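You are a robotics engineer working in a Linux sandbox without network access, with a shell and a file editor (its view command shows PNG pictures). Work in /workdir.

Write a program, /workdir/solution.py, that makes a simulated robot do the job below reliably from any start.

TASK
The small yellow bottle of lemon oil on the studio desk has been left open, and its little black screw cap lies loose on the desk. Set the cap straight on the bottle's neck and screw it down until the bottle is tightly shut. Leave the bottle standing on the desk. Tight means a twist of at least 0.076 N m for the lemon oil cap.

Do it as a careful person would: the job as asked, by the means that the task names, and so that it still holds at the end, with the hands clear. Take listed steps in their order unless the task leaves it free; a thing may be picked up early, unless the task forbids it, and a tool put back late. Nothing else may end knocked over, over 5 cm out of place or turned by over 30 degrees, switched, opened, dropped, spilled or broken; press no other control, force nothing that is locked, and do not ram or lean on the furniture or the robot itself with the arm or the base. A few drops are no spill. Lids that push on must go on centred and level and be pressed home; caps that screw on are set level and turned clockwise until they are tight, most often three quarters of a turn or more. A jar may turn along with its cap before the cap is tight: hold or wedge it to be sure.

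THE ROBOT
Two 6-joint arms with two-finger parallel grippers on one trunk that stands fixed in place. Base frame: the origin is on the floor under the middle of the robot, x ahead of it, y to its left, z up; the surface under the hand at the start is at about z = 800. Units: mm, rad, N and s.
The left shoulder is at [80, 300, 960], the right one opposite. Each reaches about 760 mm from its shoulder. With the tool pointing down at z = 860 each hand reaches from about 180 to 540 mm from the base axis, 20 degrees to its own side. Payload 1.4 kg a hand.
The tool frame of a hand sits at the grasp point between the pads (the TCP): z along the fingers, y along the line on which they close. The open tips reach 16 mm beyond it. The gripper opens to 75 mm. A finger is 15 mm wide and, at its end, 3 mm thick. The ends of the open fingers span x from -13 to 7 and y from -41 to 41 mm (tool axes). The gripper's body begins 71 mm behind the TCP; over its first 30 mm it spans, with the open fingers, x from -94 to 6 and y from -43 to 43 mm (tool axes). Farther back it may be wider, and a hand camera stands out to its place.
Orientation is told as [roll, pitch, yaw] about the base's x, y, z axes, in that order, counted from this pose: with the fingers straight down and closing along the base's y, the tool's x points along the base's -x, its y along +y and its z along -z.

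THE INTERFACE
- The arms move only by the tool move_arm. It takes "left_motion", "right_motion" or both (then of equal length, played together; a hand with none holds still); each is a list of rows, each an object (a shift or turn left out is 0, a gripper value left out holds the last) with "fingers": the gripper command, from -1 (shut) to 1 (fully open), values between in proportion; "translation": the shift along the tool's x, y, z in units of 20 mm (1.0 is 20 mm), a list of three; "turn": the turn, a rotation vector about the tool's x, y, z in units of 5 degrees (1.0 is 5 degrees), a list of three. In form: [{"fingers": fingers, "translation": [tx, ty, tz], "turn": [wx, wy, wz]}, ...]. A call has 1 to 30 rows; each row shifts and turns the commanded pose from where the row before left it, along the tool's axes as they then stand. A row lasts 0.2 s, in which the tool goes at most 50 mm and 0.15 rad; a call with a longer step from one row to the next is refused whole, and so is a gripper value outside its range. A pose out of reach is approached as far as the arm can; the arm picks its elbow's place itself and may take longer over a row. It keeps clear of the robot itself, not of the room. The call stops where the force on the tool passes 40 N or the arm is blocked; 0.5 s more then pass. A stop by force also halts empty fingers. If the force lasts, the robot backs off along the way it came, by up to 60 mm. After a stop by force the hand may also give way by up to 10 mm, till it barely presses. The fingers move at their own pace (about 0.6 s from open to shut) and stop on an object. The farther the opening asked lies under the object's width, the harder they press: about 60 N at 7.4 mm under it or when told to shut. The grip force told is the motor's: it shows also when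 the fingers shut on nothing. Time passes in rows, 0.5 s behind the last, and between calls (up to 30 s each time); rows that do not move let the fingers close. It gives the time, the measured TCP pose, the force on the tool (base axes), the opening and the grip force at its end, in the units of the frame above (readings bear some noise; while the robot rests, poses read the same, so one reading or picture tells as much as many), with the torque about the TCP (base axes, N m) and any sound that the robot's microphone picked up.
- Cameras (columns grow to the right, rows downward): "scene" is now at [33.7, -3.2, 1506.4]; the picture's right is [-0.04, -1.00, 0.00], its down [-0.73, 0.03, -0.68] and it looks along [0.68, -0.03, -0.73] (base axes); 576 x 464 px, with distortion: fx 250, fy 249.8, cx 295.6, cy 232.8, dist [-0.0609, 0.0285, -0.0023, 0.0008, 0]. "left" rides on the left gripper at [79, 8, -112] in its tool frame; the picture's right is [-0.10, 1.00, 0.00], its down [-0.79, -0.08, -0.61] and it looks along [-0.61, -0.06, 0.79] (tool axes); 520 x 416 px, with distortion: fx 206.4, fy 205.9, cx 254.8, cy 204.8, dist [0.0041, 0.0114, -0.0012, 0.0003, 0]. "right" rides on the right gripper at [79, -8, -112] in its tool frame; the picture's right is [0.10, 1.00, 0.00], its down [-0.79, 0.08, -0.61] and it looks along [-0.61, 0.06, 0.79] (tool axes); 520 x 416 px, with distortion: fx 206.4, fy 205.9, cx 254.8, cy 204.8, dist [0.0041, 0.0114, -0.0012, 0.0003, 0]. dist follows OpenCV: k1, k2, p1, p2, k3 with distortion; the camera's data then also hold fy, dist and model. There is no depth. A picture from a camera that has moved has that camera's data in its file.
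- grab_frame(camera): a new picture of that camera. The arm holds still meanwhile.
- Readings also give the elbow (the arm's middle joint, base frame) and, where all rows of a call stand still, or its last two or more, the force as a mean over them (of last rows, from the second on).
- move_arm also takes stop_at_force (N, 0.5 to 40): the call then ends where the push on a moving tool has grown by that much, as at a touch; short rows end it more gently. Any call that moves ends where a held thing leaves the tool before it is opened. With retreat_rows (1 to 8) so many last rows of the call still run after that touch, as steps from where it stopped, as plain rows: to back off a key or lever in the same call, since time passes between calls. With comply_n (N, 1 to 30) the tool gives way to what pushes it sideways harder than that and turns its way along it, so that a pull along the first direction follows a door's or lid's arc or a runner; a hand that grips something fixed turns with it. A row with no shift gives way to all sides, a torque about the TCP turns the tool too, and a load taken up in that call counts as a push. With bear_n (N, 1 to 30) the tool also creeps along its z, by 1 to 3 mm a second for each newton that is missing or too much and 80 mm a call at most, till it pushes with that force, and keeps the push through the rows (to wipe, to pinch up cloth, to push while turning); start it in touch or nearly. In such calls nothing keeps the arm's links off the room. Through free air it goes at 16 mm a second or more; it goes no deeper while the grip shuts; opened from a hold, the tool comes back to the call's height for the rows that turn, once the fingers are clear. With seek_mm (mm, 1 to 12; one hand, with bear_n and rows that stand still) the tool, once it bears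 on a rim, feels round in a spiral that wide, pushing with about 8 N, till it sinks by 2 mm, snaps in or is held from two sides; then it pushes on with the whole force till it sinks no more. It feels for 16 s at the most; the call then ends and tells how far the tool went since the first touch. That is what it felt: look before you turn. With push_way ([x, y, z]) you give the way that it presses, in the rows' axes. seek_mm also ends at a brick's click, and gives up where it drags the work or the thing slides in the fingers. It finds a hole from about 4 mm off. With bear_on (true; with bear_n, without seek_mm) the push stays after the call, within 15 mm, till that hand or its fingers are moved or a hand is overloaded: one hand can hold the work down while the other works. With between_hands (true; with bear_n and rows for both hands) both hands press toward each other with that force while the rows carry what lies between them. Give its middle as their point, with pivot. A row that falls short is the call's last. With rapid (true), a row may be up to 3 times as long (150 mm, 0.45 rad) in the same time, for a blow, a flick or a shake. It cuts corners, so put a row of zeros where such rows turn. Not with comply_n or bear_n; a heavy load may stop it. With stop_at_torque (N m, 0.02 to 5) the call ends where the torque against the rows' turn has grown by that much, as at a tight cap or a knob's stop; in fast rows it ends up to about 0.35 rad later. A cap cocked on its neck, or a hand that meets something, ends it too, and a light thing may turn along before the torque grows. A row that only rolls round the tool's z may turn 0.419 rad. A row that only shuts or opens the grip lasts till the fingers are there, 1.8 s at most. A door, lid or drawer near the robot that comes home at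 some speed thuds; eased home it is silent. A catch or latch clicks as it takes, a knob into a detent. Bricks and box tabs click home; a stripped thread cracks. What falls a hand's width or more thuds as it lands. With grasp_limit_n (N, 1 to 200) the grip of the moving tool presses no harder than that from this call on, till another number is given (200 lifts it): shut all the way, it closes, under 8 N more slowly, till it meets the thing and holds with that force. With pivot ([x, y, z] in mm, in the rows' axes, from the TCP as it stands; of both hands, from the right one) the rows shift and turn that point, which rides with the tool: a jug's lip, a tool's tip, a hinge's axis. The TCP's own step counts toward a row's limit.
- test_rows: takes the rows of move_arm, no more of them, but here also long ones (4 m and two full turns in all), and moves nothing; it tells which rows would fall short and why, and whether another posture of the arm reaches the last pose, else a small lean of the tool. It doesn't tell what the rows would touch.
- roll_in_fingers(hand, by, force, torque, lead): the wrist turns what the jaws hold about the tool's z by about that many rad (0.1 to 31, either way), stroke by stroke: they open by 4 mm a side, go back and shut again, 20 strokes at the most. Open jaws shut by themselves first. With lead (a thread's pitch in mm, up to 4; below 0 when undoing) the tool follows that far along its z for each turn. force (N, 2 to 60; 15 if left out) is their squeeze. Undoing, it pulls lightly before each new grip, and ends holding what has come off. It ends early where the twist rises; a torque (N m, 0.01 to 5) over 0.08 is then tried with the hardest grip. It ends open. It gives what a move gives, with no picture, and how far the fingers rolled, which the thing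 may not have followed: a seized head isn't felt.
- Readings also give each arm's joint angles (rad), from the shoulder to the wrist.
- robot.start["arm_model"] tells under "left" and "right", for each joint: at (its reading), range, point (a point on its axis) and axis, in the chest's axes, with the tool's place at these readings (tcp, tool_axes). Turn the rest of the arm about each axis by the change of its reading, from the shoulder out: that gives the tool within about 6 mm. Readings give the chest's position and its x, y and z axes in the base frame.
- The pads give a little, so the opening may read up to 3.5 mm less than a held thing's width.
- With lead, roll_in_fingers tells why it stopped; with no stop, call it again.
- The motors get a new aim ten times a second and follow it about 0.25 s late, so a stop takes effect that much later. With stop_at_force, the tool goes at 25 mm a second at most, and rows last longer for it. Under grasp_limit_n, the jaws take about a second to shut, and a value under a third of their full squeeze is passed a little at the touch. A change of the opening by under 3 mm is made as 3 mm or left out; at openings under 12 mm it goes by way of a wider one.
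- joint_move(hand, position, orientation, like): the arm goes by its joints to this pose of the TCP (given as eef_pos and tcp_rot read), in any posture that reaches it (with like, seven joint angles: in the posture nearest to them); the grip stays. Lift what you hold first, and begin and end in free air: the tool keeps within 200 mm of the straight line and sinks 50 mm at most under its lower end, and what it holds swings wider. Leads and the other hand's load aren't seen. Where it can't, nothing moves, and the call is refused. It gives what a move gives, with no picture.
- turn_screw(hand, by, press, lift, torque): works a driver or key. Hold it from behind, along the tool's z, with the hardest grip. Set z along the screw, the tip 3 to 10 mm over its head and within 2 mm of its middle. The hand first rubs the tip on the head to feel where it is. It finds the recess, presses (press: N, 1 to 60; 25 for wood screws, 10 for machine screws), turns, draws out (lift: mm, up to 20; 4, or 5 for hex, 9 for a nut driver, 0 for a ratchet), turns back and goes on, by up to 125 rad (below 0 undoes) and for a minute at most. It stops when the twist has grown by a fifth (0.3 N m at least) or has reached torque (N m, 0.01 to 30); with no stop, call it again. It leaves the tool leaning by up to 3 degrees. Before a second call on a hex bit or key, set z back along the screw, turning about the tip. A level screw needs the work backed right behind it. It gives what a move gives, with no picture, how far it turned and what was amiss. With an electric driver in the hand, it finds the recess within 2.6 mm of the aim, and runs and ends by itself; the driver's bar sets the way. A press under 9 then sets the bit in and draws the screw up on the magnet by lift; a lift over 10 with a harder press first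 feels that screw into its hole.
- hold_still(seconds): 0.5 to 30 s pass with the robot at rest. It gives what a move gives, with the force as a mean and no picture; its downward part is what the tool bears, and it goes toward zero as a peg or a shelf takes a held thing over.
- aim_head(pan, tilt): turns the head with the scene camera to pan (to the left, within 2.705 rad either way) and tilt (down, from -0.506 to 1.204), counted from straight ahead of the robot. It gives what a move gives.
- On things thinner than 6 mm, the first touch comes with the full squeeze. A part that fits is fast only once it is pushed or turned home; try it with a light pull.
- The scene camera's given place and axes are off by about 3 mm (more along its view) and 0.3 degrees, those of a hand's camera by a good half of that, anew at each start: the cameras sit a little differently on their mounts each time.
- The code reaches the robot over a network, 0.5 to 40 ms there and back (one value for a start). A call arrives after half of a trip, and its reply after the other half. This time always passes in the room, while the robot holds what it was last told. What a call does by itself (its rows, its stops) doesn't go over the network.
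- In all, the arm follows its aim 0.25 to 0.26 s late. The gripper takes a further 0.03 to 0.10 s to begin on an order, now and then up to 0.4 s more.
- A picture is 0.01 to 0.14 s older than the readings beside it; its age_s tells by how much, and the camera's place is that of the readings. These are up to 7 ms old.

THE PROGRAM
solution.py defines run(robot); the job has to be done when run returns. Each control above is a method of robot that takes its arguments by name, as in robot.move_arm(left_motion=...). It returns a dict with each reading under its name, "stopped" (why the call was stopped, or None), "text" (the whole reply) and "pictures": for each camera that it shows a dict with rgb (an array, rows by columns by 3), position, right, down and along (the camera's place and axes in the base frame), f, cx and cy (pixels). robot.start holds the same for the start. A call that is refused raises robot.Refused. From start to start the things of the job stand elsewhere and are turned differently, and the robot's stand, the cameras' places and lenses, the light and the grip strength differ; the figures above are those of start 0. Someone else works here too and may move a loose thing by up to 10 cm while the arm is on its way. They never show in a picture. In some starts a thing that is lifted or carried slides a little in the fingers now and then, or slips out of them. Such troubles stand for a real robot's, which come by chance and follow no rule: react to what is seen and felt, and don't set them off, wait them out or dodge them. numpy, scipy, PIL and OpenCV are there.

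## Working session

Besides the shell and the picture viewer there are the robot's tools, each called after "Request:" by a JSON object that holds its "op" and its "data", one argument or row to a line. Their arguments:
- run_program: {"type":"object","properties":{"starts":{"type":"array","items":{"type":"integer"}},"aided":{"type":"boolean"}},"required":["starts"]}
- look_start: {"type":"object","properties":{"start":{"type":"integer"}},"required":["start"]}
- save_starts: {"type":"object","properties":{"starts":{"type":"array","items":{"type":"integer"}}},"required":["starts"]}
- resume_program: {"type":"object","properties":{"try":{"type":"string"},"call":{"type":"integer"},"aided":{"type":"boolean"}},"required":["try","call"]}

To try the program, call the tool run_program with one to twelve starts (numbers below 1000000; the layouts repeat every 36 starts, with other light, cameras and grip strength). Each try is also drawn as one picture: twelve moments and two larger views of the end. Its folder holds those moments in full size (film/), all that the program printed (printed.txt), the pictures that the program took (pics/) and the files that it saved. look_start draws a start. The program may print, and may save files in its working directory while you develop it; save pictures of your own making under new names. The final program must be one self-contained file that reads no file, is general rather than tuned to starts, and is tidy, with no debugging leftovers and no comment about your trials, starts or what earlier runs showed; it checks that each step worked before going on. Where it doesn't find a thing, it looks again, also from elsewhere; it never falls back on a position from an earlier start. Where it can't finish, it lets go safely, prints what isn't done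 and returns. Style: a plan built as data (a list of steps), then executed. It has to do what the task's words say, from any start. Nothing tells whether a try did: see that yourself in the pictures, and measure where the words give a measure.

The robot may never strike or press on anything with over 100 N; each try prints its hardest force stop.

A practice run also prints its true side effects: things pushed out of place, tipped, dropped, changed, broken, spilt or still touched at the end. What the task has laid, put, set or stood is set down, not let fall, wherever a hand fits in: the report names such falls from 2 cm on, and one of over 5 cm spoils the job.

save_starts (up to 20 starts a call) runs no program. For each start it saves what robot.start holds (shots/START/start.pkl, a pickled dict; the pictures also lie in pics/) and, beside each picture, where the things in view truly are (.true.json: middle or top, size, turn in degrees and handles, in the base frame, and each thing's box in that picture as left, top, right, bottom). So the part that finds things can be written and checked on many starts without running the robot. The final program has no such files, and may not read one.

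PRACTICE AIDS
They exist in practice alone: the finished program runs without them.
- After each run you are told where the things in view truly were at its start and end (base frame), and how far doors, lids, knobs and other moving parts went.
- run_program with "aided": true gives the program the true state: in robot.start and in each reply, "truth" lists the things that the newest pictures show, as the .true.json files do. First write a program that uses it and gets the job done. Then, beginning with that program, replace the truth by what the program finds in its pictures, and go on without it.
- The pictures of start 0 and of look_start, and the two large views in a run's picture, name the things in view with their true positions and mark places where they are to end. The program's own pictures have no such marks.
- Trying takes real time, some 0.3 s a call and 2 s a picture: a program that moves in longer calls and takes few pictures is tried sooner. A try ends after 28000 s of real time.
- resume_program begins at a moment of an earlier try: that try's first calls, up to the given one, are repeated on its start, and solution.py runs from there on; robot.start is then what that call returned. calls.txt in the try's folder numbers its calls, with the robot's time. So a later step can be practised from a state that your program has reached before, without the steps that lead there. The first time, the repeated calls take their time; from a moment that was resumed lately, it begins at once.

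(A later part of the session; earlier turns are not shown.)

View /workdir/pics/h.png

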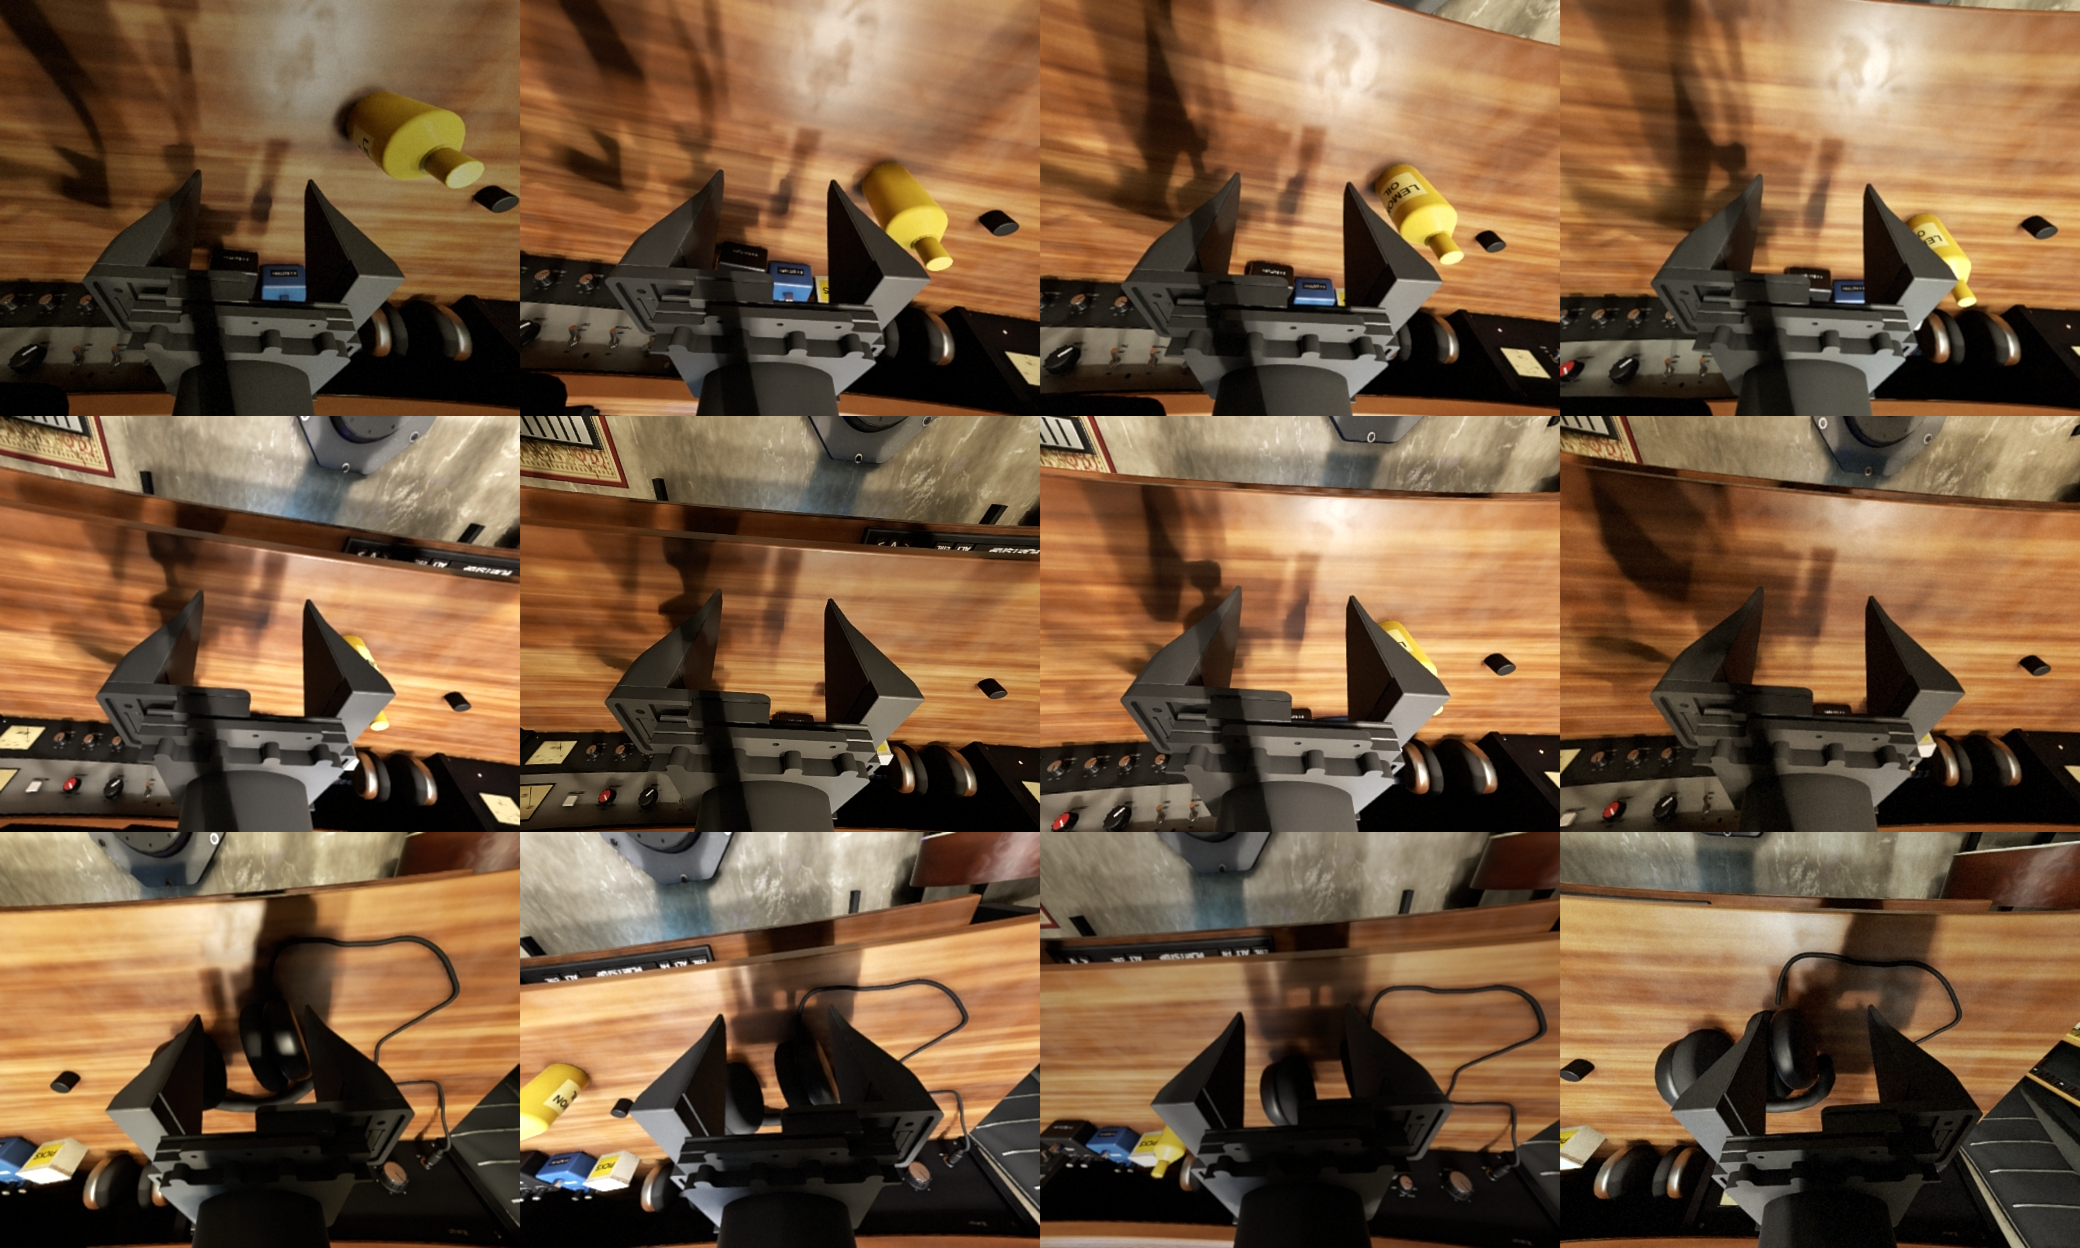

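```bash
cd /workdir; cat > kin.py <<'E'
import numpy as np, pickle
from scipy.spatial.transform import Rotation as Rot
from scipy.optimize import least_squares
R0=np.diag([-1.,1,-1])
def rpy(r): return Rot.from_euler('xyz',r).as_matrix()@R0
class Arm:
    def __init__(s,start,hand):
        m=start['arm_model'][hand]; s.idx=[0,1,3,4,5,6]
        s.at=np.array(m['at'])[s.idx]; s.rng=np.array(m['range'])[s.idx]
        c=np.array(start['chest position'])
        s.pt=np.array(m['point'])[s.idx]+c; s.ax=np.array(m['axis'])[s.idx]; s.ax/=np.linalg.norm(s.ax,axis=1)[:,None]
        s.tcp=np.array(m['tcp'])+c; s.R=np.array(m['tool_axes']).T
    def fk(s,q,full=False):
        R=np.eye(3);t=np.zeros(3);P=[]
        for i in range(6):
            P.append(R@s.pt[i]+t)
            Ri=Rot.from_rotvec(s.ax[i]*(q[i]-s.at[i])).as_matrix()
            t=t+R@(s.pt[i]-Ri@s.pt[i]);R=R@Ri
        if full: return R@s.tcp+t,R@s.R,P
        return R@s.tcp+t,R@s.R
    def ik(s,p,R,q0=None):
        q0=s.at if q0 is None else q0
        def f(q):
            a,B=s.fk(q); return np.r_[a-p,200*Rot.from_matrix(B@R.T).as_rotvec()]
        r=least_squares(f,np.clip(q0,s.rng[:,0]+1e-3,s.rng[:,1]-1e-3),bounds=(s.rng[:,0],s.rng[:,1]))
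        return r.x,np.linalg.norm(r.fun)
def ori(yaw,lean,roll=0):
    return Rot.from_euler('z',yaw).as_matrix()@Rot.from_euler('y',-lean).as_matrix()@R0@Rot.from_euler('z',roll).as_matrix()
if __name__=='__main__':
    s=pickle.load(open('shots/0/start.pkl','rb'))
    np.set_printoptions(precision=2,suppress=True,linewidth=150)
    L=Arm(s,'left');Rr=Arm(s,'right')
    print(rpy(s['right_tcp_rot']),Rr.R)
    for name,A,b in(('L',L,(60,300)),('R',Rr,(60,-300))):
      for cap in [(430,40),(430,90),(480,40),(480,90),(530,-10),(530,90),(480,-10),(600,-60)]:
        yaw=np.arctan2(cap[1]-b[1],cap[0]-b[0])
        out=[]
        for lean in (0,10,20,30,45):
            q,e=A.ik(np.r_[cap,820],ori(yaw,np.radians(lean))); out.append(round(e))
        print(name,cap,round(np.hypot(cap[0]-b[0],cap[1]-b[1])),out)
    print('left vertical, z, dist vs roll')
    for z in(915,950):
      for d in (300,340,380,420,440,460):
        print(z,d,[ (round(A[1]),round(A[0][3],2)) for A in [L.ik(np.r_[60+d,300,z],ori(0,0,r)) for r in (-1.5,-.75,0,.75,1.5)]])
    print('right side grip')
    for d in (300,340,380,450,520,600,680):
        print(d,[ (round(A[1]),A[0][1:4].round(2).tolist()) for A in [Rr.ik(np.r_[60+d,-300,845],ori(0,np.radians(l))) for l in (45,60,75,90)]])
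E
python3 kin.py
python3 -c "
from PIL import Image
a=Image.open('shots/2/pics/000_right.png').crop((330,70,520,230)).resize((950,800),Image.BICUBIC)
b=Image.open('shots/5/pics/000_scene.png').crop((235,190,330,270)).resize((950,800),Image.BICUBIC)
im=Image.new('RGB',(1900,800));im.paste(a,(0,0));im.paste(b,(950,0));im.resize((1330,560)).save('pics/z.png')"
```

```text
[[-1.   -0.01 -0.  ]
 [-0.01  1.    0.  ]
 [ 0.    0.   -1.  ]] [[-1.   -0.01 -0.  ]
 [-0.01  1.    0.01]
 [ 0.    0.01 -1.  ]]
L (430, 40) 452 [0, 0, 0, 0, 0]
L (430, 90) 425 [0, 0, 0, 0, 0]
L (480, 40) 494 [7, 0, 0, 0, 0]
L (480, 90) 470 [0, 0, 0, 0, 0]
L (530, -10) 563 [51, 24, 0, 0, 0]
L (530, 90) 515 [21, 0, 0, 0, 0]
L (480, -10) 522 [25, 0, 0, 0, 0]
L (600, -60) 649 [105, 78, 51, 25, 0]
R (430, 40) 502 [13, 0, 0, 0, 0]
R (430, 90) 538 [35, 8, 0, 0, 0]
R (480, 40) 540 [37, 10, 0, 0, 0]
R (480, 90) 573 [58, 31, 4, 0, 0]
R (530, -10) 552 [45, 18, 0, 0, 0]
R (530, 90) 611 [81, 54, 27, 0, 0]
R (480, -10) 510 [18, 0, 0, 0, 0]
R (600, -60) 591 [69, 42, 15, 0, 0]
left vertical, z, dist vs roll
915 300 [(0, np.float64(1.07)), (0, np.float64(1.09)), (0, np.float64(1.1)), (0, np.float64(1.09)), (0, np.float64(1.07))]
915 340 [(0, np.float64(1.11)), (0, np.float64(1.14)), (0, np.float64(1.16)), (0, np.float64(1.14)), (0, np.float64(1.11))]
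915 380 [(0, np.float64(1.17)), (0, np.float64(1.22)), (0, np.float64(1.25)), (0, np.float64(1.22)), (0, np.float64(1.17))]
915 420 [(0, np.float64(1.25)), (0, np.float64(1.34)), (0, np.float64(1.39)), (0, np.float64(1.34)), (0, np.float64(1.25))]
915 440 [(0, np.float64(1.31)), (0, np.float64(1.43)), (0, np.float64(1.5)), (0, np.float64(1.43)), (0, np.float64(1.31))]
915 460 [(0, np.float64(1.39)), (2, np.float64(1.54)), (8, np.float64(1.54)), (2, np.float64(1.54)), (0, np.float64(1.39))]
950 300 [(0, np.float64(1.21)), (0, np.float64(1.23)), (0, np.float64(1.24)), (0, np.float64(1.23)), (0, np.float64(1.21))]
950 340 [(0, np.float64(1.24)), (0, np.float64(1.28)), (0, np.float64(1.3)), (0, np.float64(1.28)), (0, np.float64(1.24))]
950 380 [(0, np.float64(1.3)), (0, np.float64(1.36)), (0, np.float64(1.39)), (0, np.float64(1.36)), (0, np.float64(1.3))]
950 420 [(0, np.float64(1.39)), (0, np.float64(1.49)), (1, np.float64(1.54)), (0, np.float64(1.49)), (0, np.float64(1.39))]
950 440 [(0, np.float64(1.46)), (5, np.float64(1.54)), (10, np.float64(1.54)), (5, np.float64(1.54)), (0, np.float64(1.46))]
950 460 [(2, np.float64(1.54)), (14, np.float64(1.54)), (20, np.float64(1.54)), (14, np.float64(1.54)), (2, np.float64(1.54))]
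right side grip
300 [(0, [-0.15, 2.73, -0.22]), (0, [-0.12, 2.98, -0.77]), (22, [0.26, 3.05, -1.42]), (57, [0.28, 3.05, -1.54])]
340 [(0, [0.01, 2.58, -0.24]), (0, [0.04, 2.83, -0.78]), (2, [0.39, 2.99, -1.54]), (47, [0.32, 2.99, -1.54])]
380 [(0, [0.15, 2.43, -0.22]), (0, [0.17, 2.67, -0.75]), (0, [0.43, 2.84, -1.43]), (40, [0.45, 2.84, -1.54])]
450 [(0, [0.37, 2.12, -0.14]), (0, [0.37, 2.38, -0.65]), (0, [0.52, 2.55, -1.23]), (23, [0.65, 2.56, -1.54])]
520 [(0, [0.59, 1.78, -0.01]), (0, [0.55, 2.06, -0.52]), (0, [0.64, 2.24, -1.05]), (3, [0.84, 2.28, -1.54])]
600 [(0, [0.88, 1.27, 0.21]), (0, [0.78, 1.63, -0.32]), (0, [0.82, 1.84, -0.83]), (0, [0.97, 1.91, -1.31])]
680 [(8, [1.41, 0.24, 0.67]), (0, [1.09, 1.04, -0.03]), (0, [1.06, 1.35, -0.57]), (0, [1.15, 1.44, -1.02])]
```

View /workdir/pics/z.png

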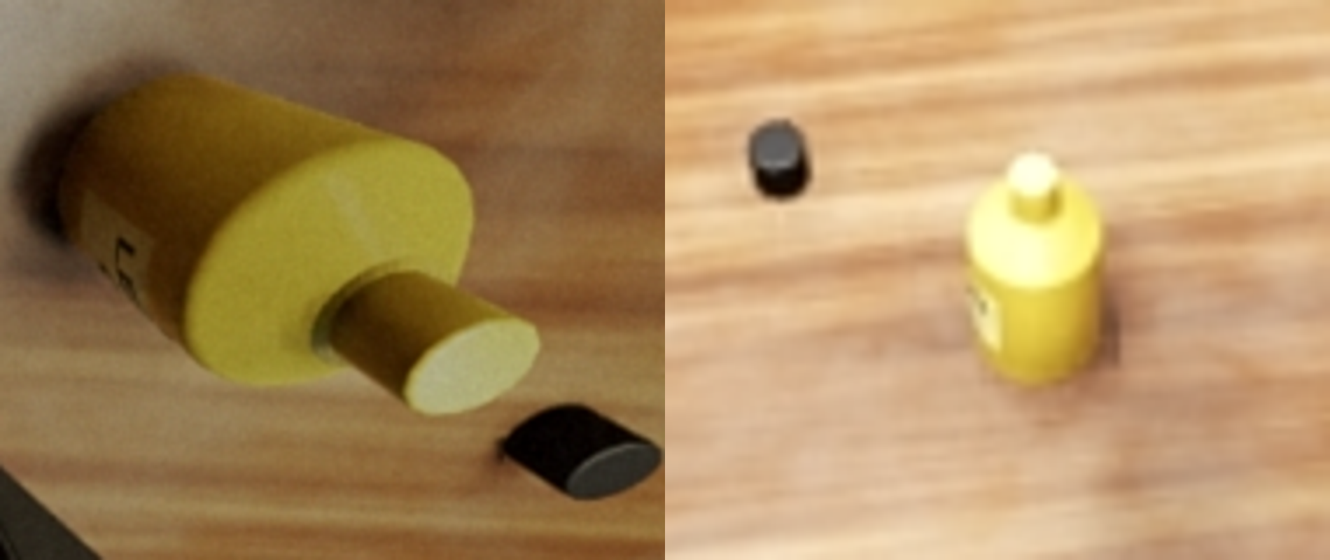

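```bash
cd /workdir; cat > lib.py <<'E'
import numpy as np, pickle, cv2
from scipy.spatial.transform import Rotation as Rot
np.set_printoptions(precision=2,suppress=True,linewidth=170)
R0=np.diag([-1.,1,-1])
def rpy(r): return Rot.from_euler('xyz',r).as_matrix()@R0
def ori(yaw,lean,roll=0):
    yaw,lean,roll=np.radians([yaw,lean,roll])
    return Rot.from_euler('z',yaw).as_matrix()@Rot.from_euler('y',-lean).as_matrix()@R0@Rot.from_euler('z',roll).as_matrix()
def pose(r,h): return np.array(r[h+'_eef_pos'],float),rpy(r[h+'_tcp_rot'])
def rows(p0,Ra,p1,Rb,step=25,ang=0.12,n=None,fingers=None):
    w=Rot.from_matrix(Ra.T@Rb).as_rotvec(); d=np.array(p1,float)-p0
    n=n or max(1,int(np.ceil(max(np.linalg.norm(d)/step,np.linalg.norm(w)/ang))))
    out=[];R=Ra
    for i in range(n):
        r={'translation':(R.T@d/n/20).tolist(),'turn':(w/n/np.radians(5)).tolist()}
        if fingers is not None: r['fingers']=fingers
        out.append(r);R=R@Rot.from_rotvec(w/n).as_matrix()
    return out
class X:
    def __init__(s,robot): s.r=robot; s.last=robot.start; s.log=[]
    def note(s,tag,r,h,tgt=None):
        s.last=r; p,R=pose(r,h)
        e='' if tgt is None else f' err {p-tgt[0]} {np.degrees(Rot.from_matrix(R@tgt[1].T).as_rotvec())}'
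        print(f"{tag} t={r['time']:.1f} {h[0]} p={p}{e} F={r[h+'_ft_force']} T={r[h+'_ft_torque']} w={r[h+'_gripper_width']} g={r[h+'_gripper_force']} stop={r['stopped']} pics={list(r.get('pictures') or [])}")
        return r
    def go(s,h,p,R,tag='go',step=25,ang=.12,fingers=None,n=None,**kw):
        a,A=pose(s.last,h)
        r=s.r.move_arm(**{h+'_motion':rows(a,A,p,R,step,ang,n,fingers)},**kw)
        return s.note(tag,r,h,(np.array(p,float),R))
    def raw(s,h,rs,tag='raw',**kw):
        return s.note(tag,s.r.move_arm(**{h+'_motion':rs},**kw),h)
    def snap(s,cam,tag=''):
        r=s.r.grab_frame(camera=cam); s.log.append((tag,cam,r))
        t={x['name']:x for x in r.get('truth',[]) if 'lemon' in x['name']} if isinstance(r.get('truth'),list) else r.get('truth')
        print('snap',len(s.log)-1,tag,cam,t and {k[10:]:(v['centre'],v['tilt'],v['yaw']) for k,v in t.items()})
        return r
    def save(s): pickle.dump(s.log,open('log.pkl','wb'))
E
cat > mk.sh <<'E'
#!/bin/bash
cat lib.py $1 > solution.py
E
chmod +x mk.sh
cat > e1.py <<'E'
def run(robot):
    x=X(robot)
    print(type(robot.start.get('truth')))
    r=x.go('right',[380,-300,960],ori(0,0),'up')
    print(r['text']); print(r.keys())
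    for i in range(2): x.raw('right',[{}],'zero')
    for ax in range(3):
        for d in (2,2,2,2,-2,-2,-2,-2):
            t=[0,0,0];t[ax]=d/20
            x.raw('right',[{'translation':t}],f'ax{ax} {d}')
    x.go('left',[330,280,980],ori(0,0),'up')
    r=x.snap('right'); print(r.keys(), r['text'])
    for p,o in [([400,-230,950],(10,0)),([400,-230,950],(10,0,40)),([400,-230,950],(10,0,-40)),([390,-220,950],(12,25)),([370,-230,900],(12,45)),([370,-230,880],(12,60))]:
        x.go('right',p,ori(*o)); x.snap('right',str(o))
    x.go('right',[370,-230,980],ori(12,30))
    x.go('right',[380,-80,980],ori(0,0))
    x.go('left',[360,90,1010],ori(-35,45,0)); x.snap('left','side')
    x.go('left',[360,90,1010],ori(-80,45,0)); x.snap('left','side')
    x.snap('scene')
    x.raw('right',[{'fingers':-0.4},{},{}]); x.snap('left','side');x.snap('right')
    x.save()
E
./mk.sh e1.py
```

```text
(no output)
```

Request:
{"op": "run_program", "data": {
  "starts": [0],
  "aided": true
}}

```text
start 0: the program ran to its end; ended at 41 s after 51 calls; force stops 0; side effects: none; picture: runs/003_start0/film.png
truly, at the start (base frame, mm): lemon oil bottle middle [445.0, -210.0, 852.0], turned 68.0 degrees; headphones middle [521.0, 245.0, 842.0], turned -70.0 degrees; headphone lead middle [495.0, 423.0, 808.0]; right arrow key middle [367.0, -191.0, 678.0], slid to -0.0 (shut 0.0, open 2.0); down arrow key middle [367.0, -172.0, 678.0], slid to -0.0 (shut 0.0, open 2.0); microphone boom middle [515.0, -455.0, 1027.0], turned to -0.0 degrees (shut -5.0, open 45.0); left arrow key middle [367.0, -152.0, 678.0], slid to -0.0 (shut 0.0, open 2.0); left control key middle [367.0, 136.0, 678.0], slid to -0.0 (shut 0.0, open 2.0); left alt key middle [367.0, 107.0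, 678.0], slid to -0.0 (shut 0.0, open 2.0); right control key middle [367.0, -96.0, 678.0], slid to -0.0 (shut 0.0, open 2.0); function key middle [367.0, 82.0, 678.0], slid to -0.0 (shut 0.0, open 2.0); gate pedal middle [700.0, -295.0, 820.0], turned -95.0 degrees; right alt key middle [367.0, -66.0, 678.0], slid to -0.0 (shut 0.0, open 2.0); chorus pedal footswitch middle [696.0, -217.0, 847.0], slid to -0.0 (shut 0.0, open 4.0); lemon oil cap middle [530.0, -10.0, 811.0], turned -90.0 degrees; monitor controller mono switch middle [732.0, 255.0, 868.0], turned to -0.0 degrees (shut 0.0, open 38.0)
truly, at the end (base frame, mm): lemon oil bottle middle [445.0, -210.0, 852.0], turned 68.0 degrees; lemon oil cap middle [530.0, -10.0, 811.0], turned -90.0 degrees; headphones middle [521.0, 245.0, 842.0], turned -70.0 degrees; right alt key middle [367.0, -66.0, 678.0], slid to -0.0 (shut 0.0, open 2.0); right control key middle [367.0, -96.0, 678.0], slid to -0.0 (shut 0.0, open 2.0); left arrow key middle [367.0, -152.0, 678.0], slid to -0.0 (shut 0.0, open 2.0); down arrow key middle [367.0, -172.0, 678.0], slid to -0.0 (shut 0.0, open 2.0); space bar middle [367.0, 10.0, 678.0], slid to -0.0 (shut 0.0, open 2.0); computer keyboard middle [409.0, -30.0, 667.0], turned -90.0 degrees; right arrow key middle [367.0, -191.0, 678.0], slid to -0.0 (shut 0.0, open 2.0); function key middle [367.0, 82.0, 678.0], slid to -0.0 (shut 0.0, open 2.0); left alt key middle [367.0, 107.0, 678.0], slid to -0.0 (shut 0.0, open 2.0); left control key middle [367.0, 136.0, 678.0], slid to -0.0 (shut 0.0, open 2.0); pick box lid middle [720.0, -135.0, 849.0], turned -78.0 degrees; chorus pedal footswitch middle [696.0, -217.0, 847.0], slid to -0.0 (shut 0.0, open 4.0); gate pedal footswitch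 middle [666.0, -292.0, 847.0], slid to -0.0 (shut 0.0, open 4.0)
truly, parts that move: right arrow key slides from 0 (shut) to 2 (open) mm: -0 at the start, -0 to -0 on the way, -0 at the end; down arrow key slides from 0 (shut) to 2 (open) mm: -0 at the start, -0 to -0 on the way, -0 at the end; microphone boom turns from -5 (shut) to 45 (open) degrees: -0 at the start, -0 to -0 on the way, -0 at the end; left arrow key slides from 0 (shut) to 2 (open) mm: -0 at the start, -0 to -0 on the way, -0 at the end; left control key slides from 0 (shut) to 2 (open) mm: -0 at the start, -0 to -0 on the way, -0 at the end; left alt key slides from 0 (shut) to 2 (open) mm: -0 at the start, -0 to -0 on the way, -0 at the end; right control key slides from 0 (shut) to 2 (open) mm: -0 at the start, -0 to -0 on the way, -0 at the end; function key slides from 0 (shut) to 2 (open) mm: -0 at the start, -0 to -0 on the way, -0 at the end
  946.6] err [ 0.4  3.  -3.4] [-0.26  0.81  0.5 ] F=[7.2, 1.2, 1.8] T=[-0.03, 0.01, 0.06] w=74.9 g=0.0 stop=None pics=[]
snap 2 (10, 0, 40) right {'bottle': ([445.0, -210.0, 852.0], 0, 68.0), 'cap': ([530.0, -10.0, 811.0], 0, -90.0)}
go t=27.3 r p=[ 400.3 -231.6  950.5] err [ 0.3 -1.6  0.5] [-0.09  0.07 -1.01] F=[2.9, 0.4, 0.7] T=[0.01, 0.04, -0.04] w=74.9 g=0.2 stop=None pics=[]
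snap 3 (10, 0, -40) right {'bottle': ([445.0, -210.0, 852.0], 0, 68.0), 'cap': ([530.0, -10.0, 811.0], 0, -90.0)}
go t=29.3 r p=[ 390.  -218.1  951.6] err [0.  1.9 1.6] [ 0.16 -0.24  1.05] F=[4.1, 1.2, 1.5] T=[0.0, 0.08, 0.04] w=74.9 g=0.1 stop=None pics=[]
snap 4 (12, 25) right {'bottle': ([445.0, -210.0, 852.0], 0, 68.0), 'cap': ([530.0, -10.0, 811.0], 0, -90.0)}
go t=30.4 r p=[ 371.2 -230.1  900.3] err [ 1.2 -0.1  0.3] [ 0.18 -0.06 -0.21] F=[3.5, 2.0, 1.3] T=[0.01, 0.11, -0.03] w=74.9 g=0.0 stop=None pics=[]
snap 5 (12, 45) right {'bottle': ([445.0, -210.0, 852.0], 0, 68.0), 'cap': ([530.0, -10.0, 811.0], 0, -90.0)}
go t=31.6 r p=[ 369.6 -231.6  883.4] err [-0.4 -1.6  3.4] [ 0.1  -0.49 -0.2 ] F=[-0.9, 1.7, 4.2] T=[-0.08, 0.13, -0.07] w=74.9 g=0.2 stop=None pics=[]
snap 6 (12, 60) right {'bottle': ([445.0, -210.0, 852.0], 0, 68.0), 'cap': ([530.0, -10.0, 811.0], 0, -90.0)}
go t=33.2 r p=[ 368.3 -230.6  975.7] err [-1.7 -0.6 -4.3] [-0.42  0.3   0.  ] F=[-5.1, -1.6, -3.9] T=[-0.05, -0.09, -0.01] w=74.9 g=0.1 stop=None pics=[]
go t=35.2 r p=[381.3 -82.  984.3] err [ 1.3 -2.   4.3] [ 0.29 -0.57 -0.11] F=[-9.2, -6.3, -3.8] T=[-0.04, -0.06, 0.1] w=74.9 g=0.1 stop=None pics=[]
go t=37.7 l p=[ 360.9   91.7 1013.1] err [0.9 1.7 3.1] [ 0.11 -0.19  0.31] F=[5.1, -2.5, 3.4] T=[0.0, 0.11, 0.05] w=74.9 g=0.1 stop=None pics=[]
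snap 7 side left {'bottle': ([445.0, -210.0, 852.0], 0, 68.0), 'cap': ([530.0, -10.0, 811.0], 0, -90.0)}
go t=39.6 l p=[ 357.8   89.7 1010.4] err [-2.2 -0.3  0.4] [ 0.13 -0.96  0.19] F=[-5.5, -0.2, -2.5] T=[0.03, -0.1, 0.1] w=74.9 g=0.0 stop=None pics=[]
snap 8 side left {'bottle': ([445.0, -210.0, 852.0], 0, 68.0), 'cap': ([530.0, -10.0, 811.0], 0, -90.0)}
snap 9  scene {'bottle': ([445.0, -210.0, 852.0], 0, 68.0), 'cap': ([530.0, -10.0, 811.0], 0, -90.0)}
raw t=41.1 r p=[381.9 -81.3 984.5] F=[-4.7, -2.3, -2.2] T=[-0.05, -0.04, 0.02] w=22.6 g=0.0 stop=None pics=[]
snap 10 side left {'bottle': ([445.0, -210.0, 852.0], 0, 68.0), 'cap': ([530.0, -10.0, 811.0], 0, -90.0)}
snap 11  right {'bottle': ([445.0, -210.0, 852.0], 0, 68.0), 'cap': ([530.0, -10.0, 811.0], 0, -90.0)}
```

```bash
cd /workdir; ls runs/003_start0 runs/003_start0/pics | head -50 | tr '\n' ' '; head -c 7500 runs/003_start0/printed.txt | cut -c1-330; python3 -c "
import pickle
from PIL import Image
L=pickle.load(open('runs/003_start0/log.pkl','rb'))
im=Image.new('RGB',(4*520,2*416))
for j,i in enumerate([1,4,5,6,7,8,10,11]):
    im.paste(Image.fromarray(L[i][2]['pictures'][L[i][1]]['rgb']).rotate(180),((j%4)*520,(j//4)*416))
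im.save('pics/h.png')"
```

```text
runs/003_start0: calls.txt film film.png log.pkl pics printed.txt solution.py  runs/003_start0/pics: 000_left.json 000_left.png 000_right.json 000_right.png 000_scene.json 000_scene.png 032_right.json 032_right.png 035_right.json 035_right.png 037_right.json 037_right.png 039_right.json 039_right.png 042_right.json 042_right.png 044_right.json 044_right.png 046_right.json 046_right.png 051_left.json 051_left.png 053_left.json 053_left.png 054_scene.json 054_scene.png 056_left.json 056_left.png 057_right.json 057_right.png <class 'list'>
up t=1.4 r p=[ 376.2 -297.9  955.1] err [-3.8  2.1 -4.9] [0.28 0.98 0.4 ] F=[2.8, -0.2, -2.7] T=[0.0, -0.04, 0.04] w=74.9 g=0.1 stop=None pics=[]
time: 1.4
left_eef_pos: [397.8, 301.0, 885.2]
left_tcp_rot: [-0.007, -0.005, 0.0]
left_ft_force: [-0.6, 0.9, -1.3]
left_ft_torque: [0.02, 0.02, 0.01]
left_gripper_width: 74.9
left_gripper_force: 0.1
left_joint angles: [-0.005, 0.466, 0.0, 1.628, 1.044, 1.564, -0.005]
left_elbow: [198.1, 301.0, 1196.0]
right_eef_pos: [376.2, -297.9, 955.1]
right_tcp_rot: [0.005, 0.017, 0.007]
right_ft_force: [2.8, -0.2, -2.7]
right_ft_torque: [0.0, -0.04, 0.04]
right_gripper_width: 74.9
right_gripper_force: 0.1
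right_joint angles: [0.003, 0.358, 0.0, 1.504, 1.297, 1.566, -0.002]
right_elbow: [171.8, -299.0, 1207.1]
right joints allow a turn about the tool's z of: [2.094, -2.094]
chest position: [0.0, 0.1, 960.1]
chest axes: [[1.0, 0.0, 0.0], [0.0, 1.0, 0.0], [0.0, 0.0, 1.0]]
head pan, tilt: [-0.04, 0.819]
dict_keys(['stopped', 'text', 'time', 'left_eef_pos', 'left_tcp_rot', 'left_ft_force', 'left_ft_torque', 'left_gripper_width', 'left_gripper_force', 'left_joint angles', 'left_elbow', 'right_eef_pos', 'right_tcp_rot', 'right_ft_force', 'right_ft_torque', 'right_gripper_width', 'right_gripper_force', 'right_joint angles', 'right_
zero t=2.1 r p=[ 376.3 -298.1  955.1] F=[0.7, 1.0, -2.4] T=[0.04, -0.02, -0.02] w=74.9 g=0.1 stop=None pics=[]
zero t=2.9 r p=[ 376.3 -298.1  955.1] F=[0.8, -0.2, -2.1] T=[0.04, -0.08, -0.04] w=74.9 g=0.1 stop=None pics=[]
ax0 2 t=3.6 r p=[ 376.4 -297.9  957.3] F=[5.3, 0.8, 1.0] T=[0.01, 0.01, 0.0] w=74.9 g=0.0 stop=None pics=[]
ax0 2 t=4.3 r p=[ 376.3 -298.4  958.1] F=[3.5, 0.1, 0.4] T=[0.03, 0.0, -0.03] w=74.9 g=0.1 stop=None pics=[]
ax0 2 t=5.0 r p=[ 374.  -298.4  958.1] F=[4.8, 0.4, 1.3] T=[0.0, 0.03, 0.01] w=74.9 g=0.1 stop=None pics=[]
ax0 2 t=5.7 r p=[ 371.9 -298.9  958. ] F=[4.8, 0.1, 0.8] T=[0.02, 0.02, -0.02] w=74.9 g=0.1 stop=None pics=[]
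ax0 -2 t=6.4 r p=[ 371.7 -298.9  958. ] F=[0.9, 0.3, -1.7] T=[-0.04, 0.01, -0.06] w=74.9 g=0.0 stop=None pics=[]
ax0 -2 t=7.1 r p=[ 373.3 -298.8  959.1] F=[-2.7, 0.4, -1.1] T=[-0.01, -0.01, -0.07] w=74.9 g=0.1 stop=None pics=[]
ax0 -2 t=7.8 r p=[ 375.9 -298.8  961.1] F=[-4.3, 1.1, -0.9] T=[-0.01, -0.05, -0.01] w=74.9 g=0.1 stop=None pics=[]
ax0 -2 t=8.6 r p=[ 377.9 -298.9  960.7] F=[-4.5, 0.5, -2.2] T=[0.04, 0.0, -0.03] w=74.9 g=0.1 stop=None pics=[]
ax1 2 t=9.3 r p=[ 378.2 -297.4  961.2] F=[-5.8, -0.7, -1.7] T=[-0.01, 0.01, 0.0] w=74.9 g=0.0 stop=None pics=[]
ax1 2 t=10.0 r p=[ 378.2 -297.   961.3] F=[-3.8, -1.0, -1.1] T=[0.0, -0.02, 0.03] w=74.9 g=0.1 stop=None pics=[]
ax1 2 t=10.7 r p=[ 378.6 -295.3  961.3] F=[-3.5, -1.0, -1.6] T=[0.02, -0.02, 0.05] w=74.9 g=0.0 stop=None pics=[]
ax1 2 t=11.4 r p=[ 378.3 -293.6  961.4] F=[-1.8, 0.1, 0.1] T=[0.01, 0.01, -0.02] w=74.9 g=0.1 stop=None pics=[]
ax1 -2 t=12.1 r p=[ 378.7 -294.3  961.1] F=[-2.7, -0.4, -0.8] T=[0.02, 0.0, 0.0] w=74.9 g=0.0 stop=None pics=[]
ax1 -2 t=12.8 r p=[ 378.4 -295.5  961.2] F=[-2.6, 0.7, -1.0] T=[0.02, -0.03, -0.06] w=74.9 g=0.0 stop=None pics=[]
ax1 -2 t=13.6 r p=[ 378.4 -296.   961.2] F=[-4.0, 0.5, -0.5] T=[0.01, 0.01, -0.04] w=74.9 g=0.0 stop=None pics=[]
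ax1 -2 t=14.3 r p=[ 378.6 -298.5  961.3] F=[-4.0, 1.8, -1.3] T=[-0.01, -0.02, -0.03] w=74.9 g=0.0 stop=None pics=[]
ax2 2 t=15.0 r p=[ 379.1 -298.9  961.2] F=[-2.0, 0.2, 0.7] T=[0.02, 0.03, -0.01] w=74.9 g=0.2 stop=None pics=[]
ax2 2 t=15.7 r p=[ 380.5 -298.7  960.1] F=[-0.8, 0.4, 1.3] T=[-0.04, -0.01, -0.06] w=74.9 g=0.0 stop=None pics=[]
ax2 2 t=16.4 r p=[ 380.2 -298.5  958. ] F=[-0.3, 1.3, 0.8] T=[0.05, 0.03, -0.01] w=74.9 g=0.1 stop=None pics=[]
ax2 2 t=17.1 r p=[ 380.6 -299.1  956.1] F=[1.3, 0.4, 1.7] T=[-0.01, 0.05, 0.02] w=74.9 g=0.0 stop=None pics=[]
ax2 -2 t=17.8 r p=[ 380.2 -299.   956.3] F=[-1.9, 0.1, -0.3] T=[0.0, -0.02, -0.06] w=74.9 g=0.0 stop=None pics=[]
ax2 -2 t=18.5 r p=[ 379.8 -299.1  956.5] F=[-1.3, 0.3, -0.2] T=[0.0, -0.03, -0.04] w=74.9 g=0.1 stop=None pics=[]
ax2 -2 t=19.2 r p=[ 378.2 -299.1  957.4] F=[-3.6, 0.4, -2.1] T=[0.05, -0.05, -0.03] w=74.9 g=0.0 stop=None pics=[]
ax2 -2 t=20.0 r p=[ 378.  -298.9  959.9] F=[-3.4, 1.4, -1.6] T=[0.0, -0.03, -0.02] w=74.9 g=0.0 stop=None pics=[]
up t=21.5 l p=[329.6 279.3 975.6] err [-0.4 -0.7 -4.4] [-0.06  0.97 -0.11] F=[0.3, 1.5, -2.1] T=[-0.04, -0.02, -0.05] w=74.9 g=0.0 stop=None pics=[]
snap 0  right {'bottle': ([445.0, -210.0, 852.0], 0, 68.0), 'cap': ([530.0, -10.0, 811.0], 0, -90.0)}
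dict_keys(['stopped', 'text', 'taken', 'truth', 'pictures']) taken
go t=22.6 r p=[ 401.5 -233.   950.8] err [ 1.5 -3.   0.8] [-0.13 -0.26 -0.2 ] F=[-7.0, -1.6, -2.5] T=[0.05, -0.02, 0.07] w=74.9 g=0.0 stop=None pics=[]
snap 1 (10, 0) right {'bottle': ([445.0, -210.0, 852.0], 0, 68.0), 'cap': ([530.0, -10.0, 811.0], 0, -90.0)}
go t=24.4 r p=[ 400.4 -227.   946.6] err [ 0.4  3.  -3.4] [-0.26  0.81  0.5 ] F=[7.2, 1.2, 1.8] T=[-0.03, 0.01, 0.06] w=74.9 g=0.0 stop=None pics=[]
snap 2 (10, 0, 40) right {'bottle': ([445.0, -210.0, 852.0], 0, 68.0), 'cap': ([530.0, -10.0, 811.0], 0, -90.0)}
go t=27.3 r p=[ 400.3 -231.6  950.5] err [ 0.3 -1.6  0.5] [-0.09  0.07 -1.01] F=[2.9, 0.4, 0.7] T=[0.01, 0.04, -0.04] w=74.9 g=0.2 stop=None pics=[]
snap 3 (10, 0, -40) right {'bottle': ([445.0, -210.0, 852.0], 0, 68.0), 'cap': ([530.0, -10.0, 811.0], 0, -90.0)}
go t=29.3 r p=[ 390.  -218.1  951.6] err [0.  1.9 1.6] [ 0.16 -0.24  1.05] F=[4.1, 1.2, 1.5] T=[0.0, 0.08, 0.04] w=74.9 g=0.1 stop=None pics=[]
snap 4 (12, 25) right {'bottle': ([445.0, -210.0, 852.0], 0, 68.0), 'cap': ([530.0, -10.0, 811.0], 0, -90.0)}
go t=30.4 r p=[ 371.2 -230.1  900.3] err [ 1.2 -0.1  0.3] [ 0.18 -0.06 -0.21] F=[3.5, 2.0, 1.3] T=[0.01, 0.11, -0.03] w=74.9 g=0.0 stop=None pics=[]
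snap 5 (12, 45) right {'bottle': ([445.0, -210.0, 852.0], 0, 68.0), 'cap': ([530.0, -10.0, 811.0], 0, -90.0)}
go t=31.6 r p=[ 369.6 -231.6  883.4] err [-0.4 -1.6  3.4] [ 0.1  -0.49 -0.2 ] F=[-0.9, 1.7, 4.2] T=[-0.08, 0.13, -0.07] w=74.9 g=0.2 stop=None pics=[]
snap 6 (12, 60) right {'bottle': ([445.0, -210.0, 852.0], 0, 68.0), 'cap': ([530.0, -10.0, 811.0], 0, -90.0)}
go t=33.2 r p=[ 368.3 -230.6  975.7] err [-1.7 -0.6 -4.3] [-0.42  0.3   0.  ] F=[-5.1, -1.6, -3.9] T=[-0.05, -0.09, -0.01] w=74.9 g=0.1 stop=None pics=[]
go t=35.2 r p=[381.3 -82.  984.3] err [ 1.3 -2.   4.3] [ 0.29 -0.57 -0.11] F=[-9.2, -6.3, -3.8] T=[-0.04, -0.06, 0.1] w=74.9 g=0.1 stop=None pics=[]
go t=37.7 l p=[ 360.9   91.7 1013.1] err [0.9 1.7 3.1] [ 0.11 -0.19  0.31] F=[5.1, -2.5, 3.4] T=[0.0, 0.11, 0.05] w=74.9 g=0.1 stop=None pics=[]
snap 7 side left {'bottle': ([445.0, -210.0, 852.0], 0, 68.0), 'cap': ([530.0, -10.0, 811.0], 0, -90.0)}
go t=39.6 l p=[ 357.8   89.7 1010.4] err [-2.2 -0.3  0.4] [ 0.13 -0.96  0.19] F=[-5.5, -0.2, -2.5] T=[0.03, -0.1, 0.1] w=74.9 g=0.0 stop=None pics=[]
snap 8 side left {'bottle': ([445.0, -210.0, 852.0], 0, 68.0), 'cap': ([530.0, -10.0, 811.0], 0, -90.0)}
snap 9  scene {'bottle': ([445.0, -210.0, 852.0], 0, 68.0), 'cap': ([530.0, -10.0, 811.0], 0, -90.0)}
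raw t=41.1 r p=[381.9 -81.3 984.5] F=[-4.7, -2.3, -2.2] T=[-0.05, -0.04, 0.02] w=22.6 g=0.0 stop=None pics=[]
snap 10 side left {'bottle': ([445.0, -210.0, 852.0], 0, 68.0), 'cap': ([530.0, -10.0, 811.0], 0, -90.0)}
snap 11  right {'bottle': ([445.0, -210.0, 852.0], 0, 68.0), 'cap': ([530.0, -10.0, 811.0], 0, -90.0)}
```

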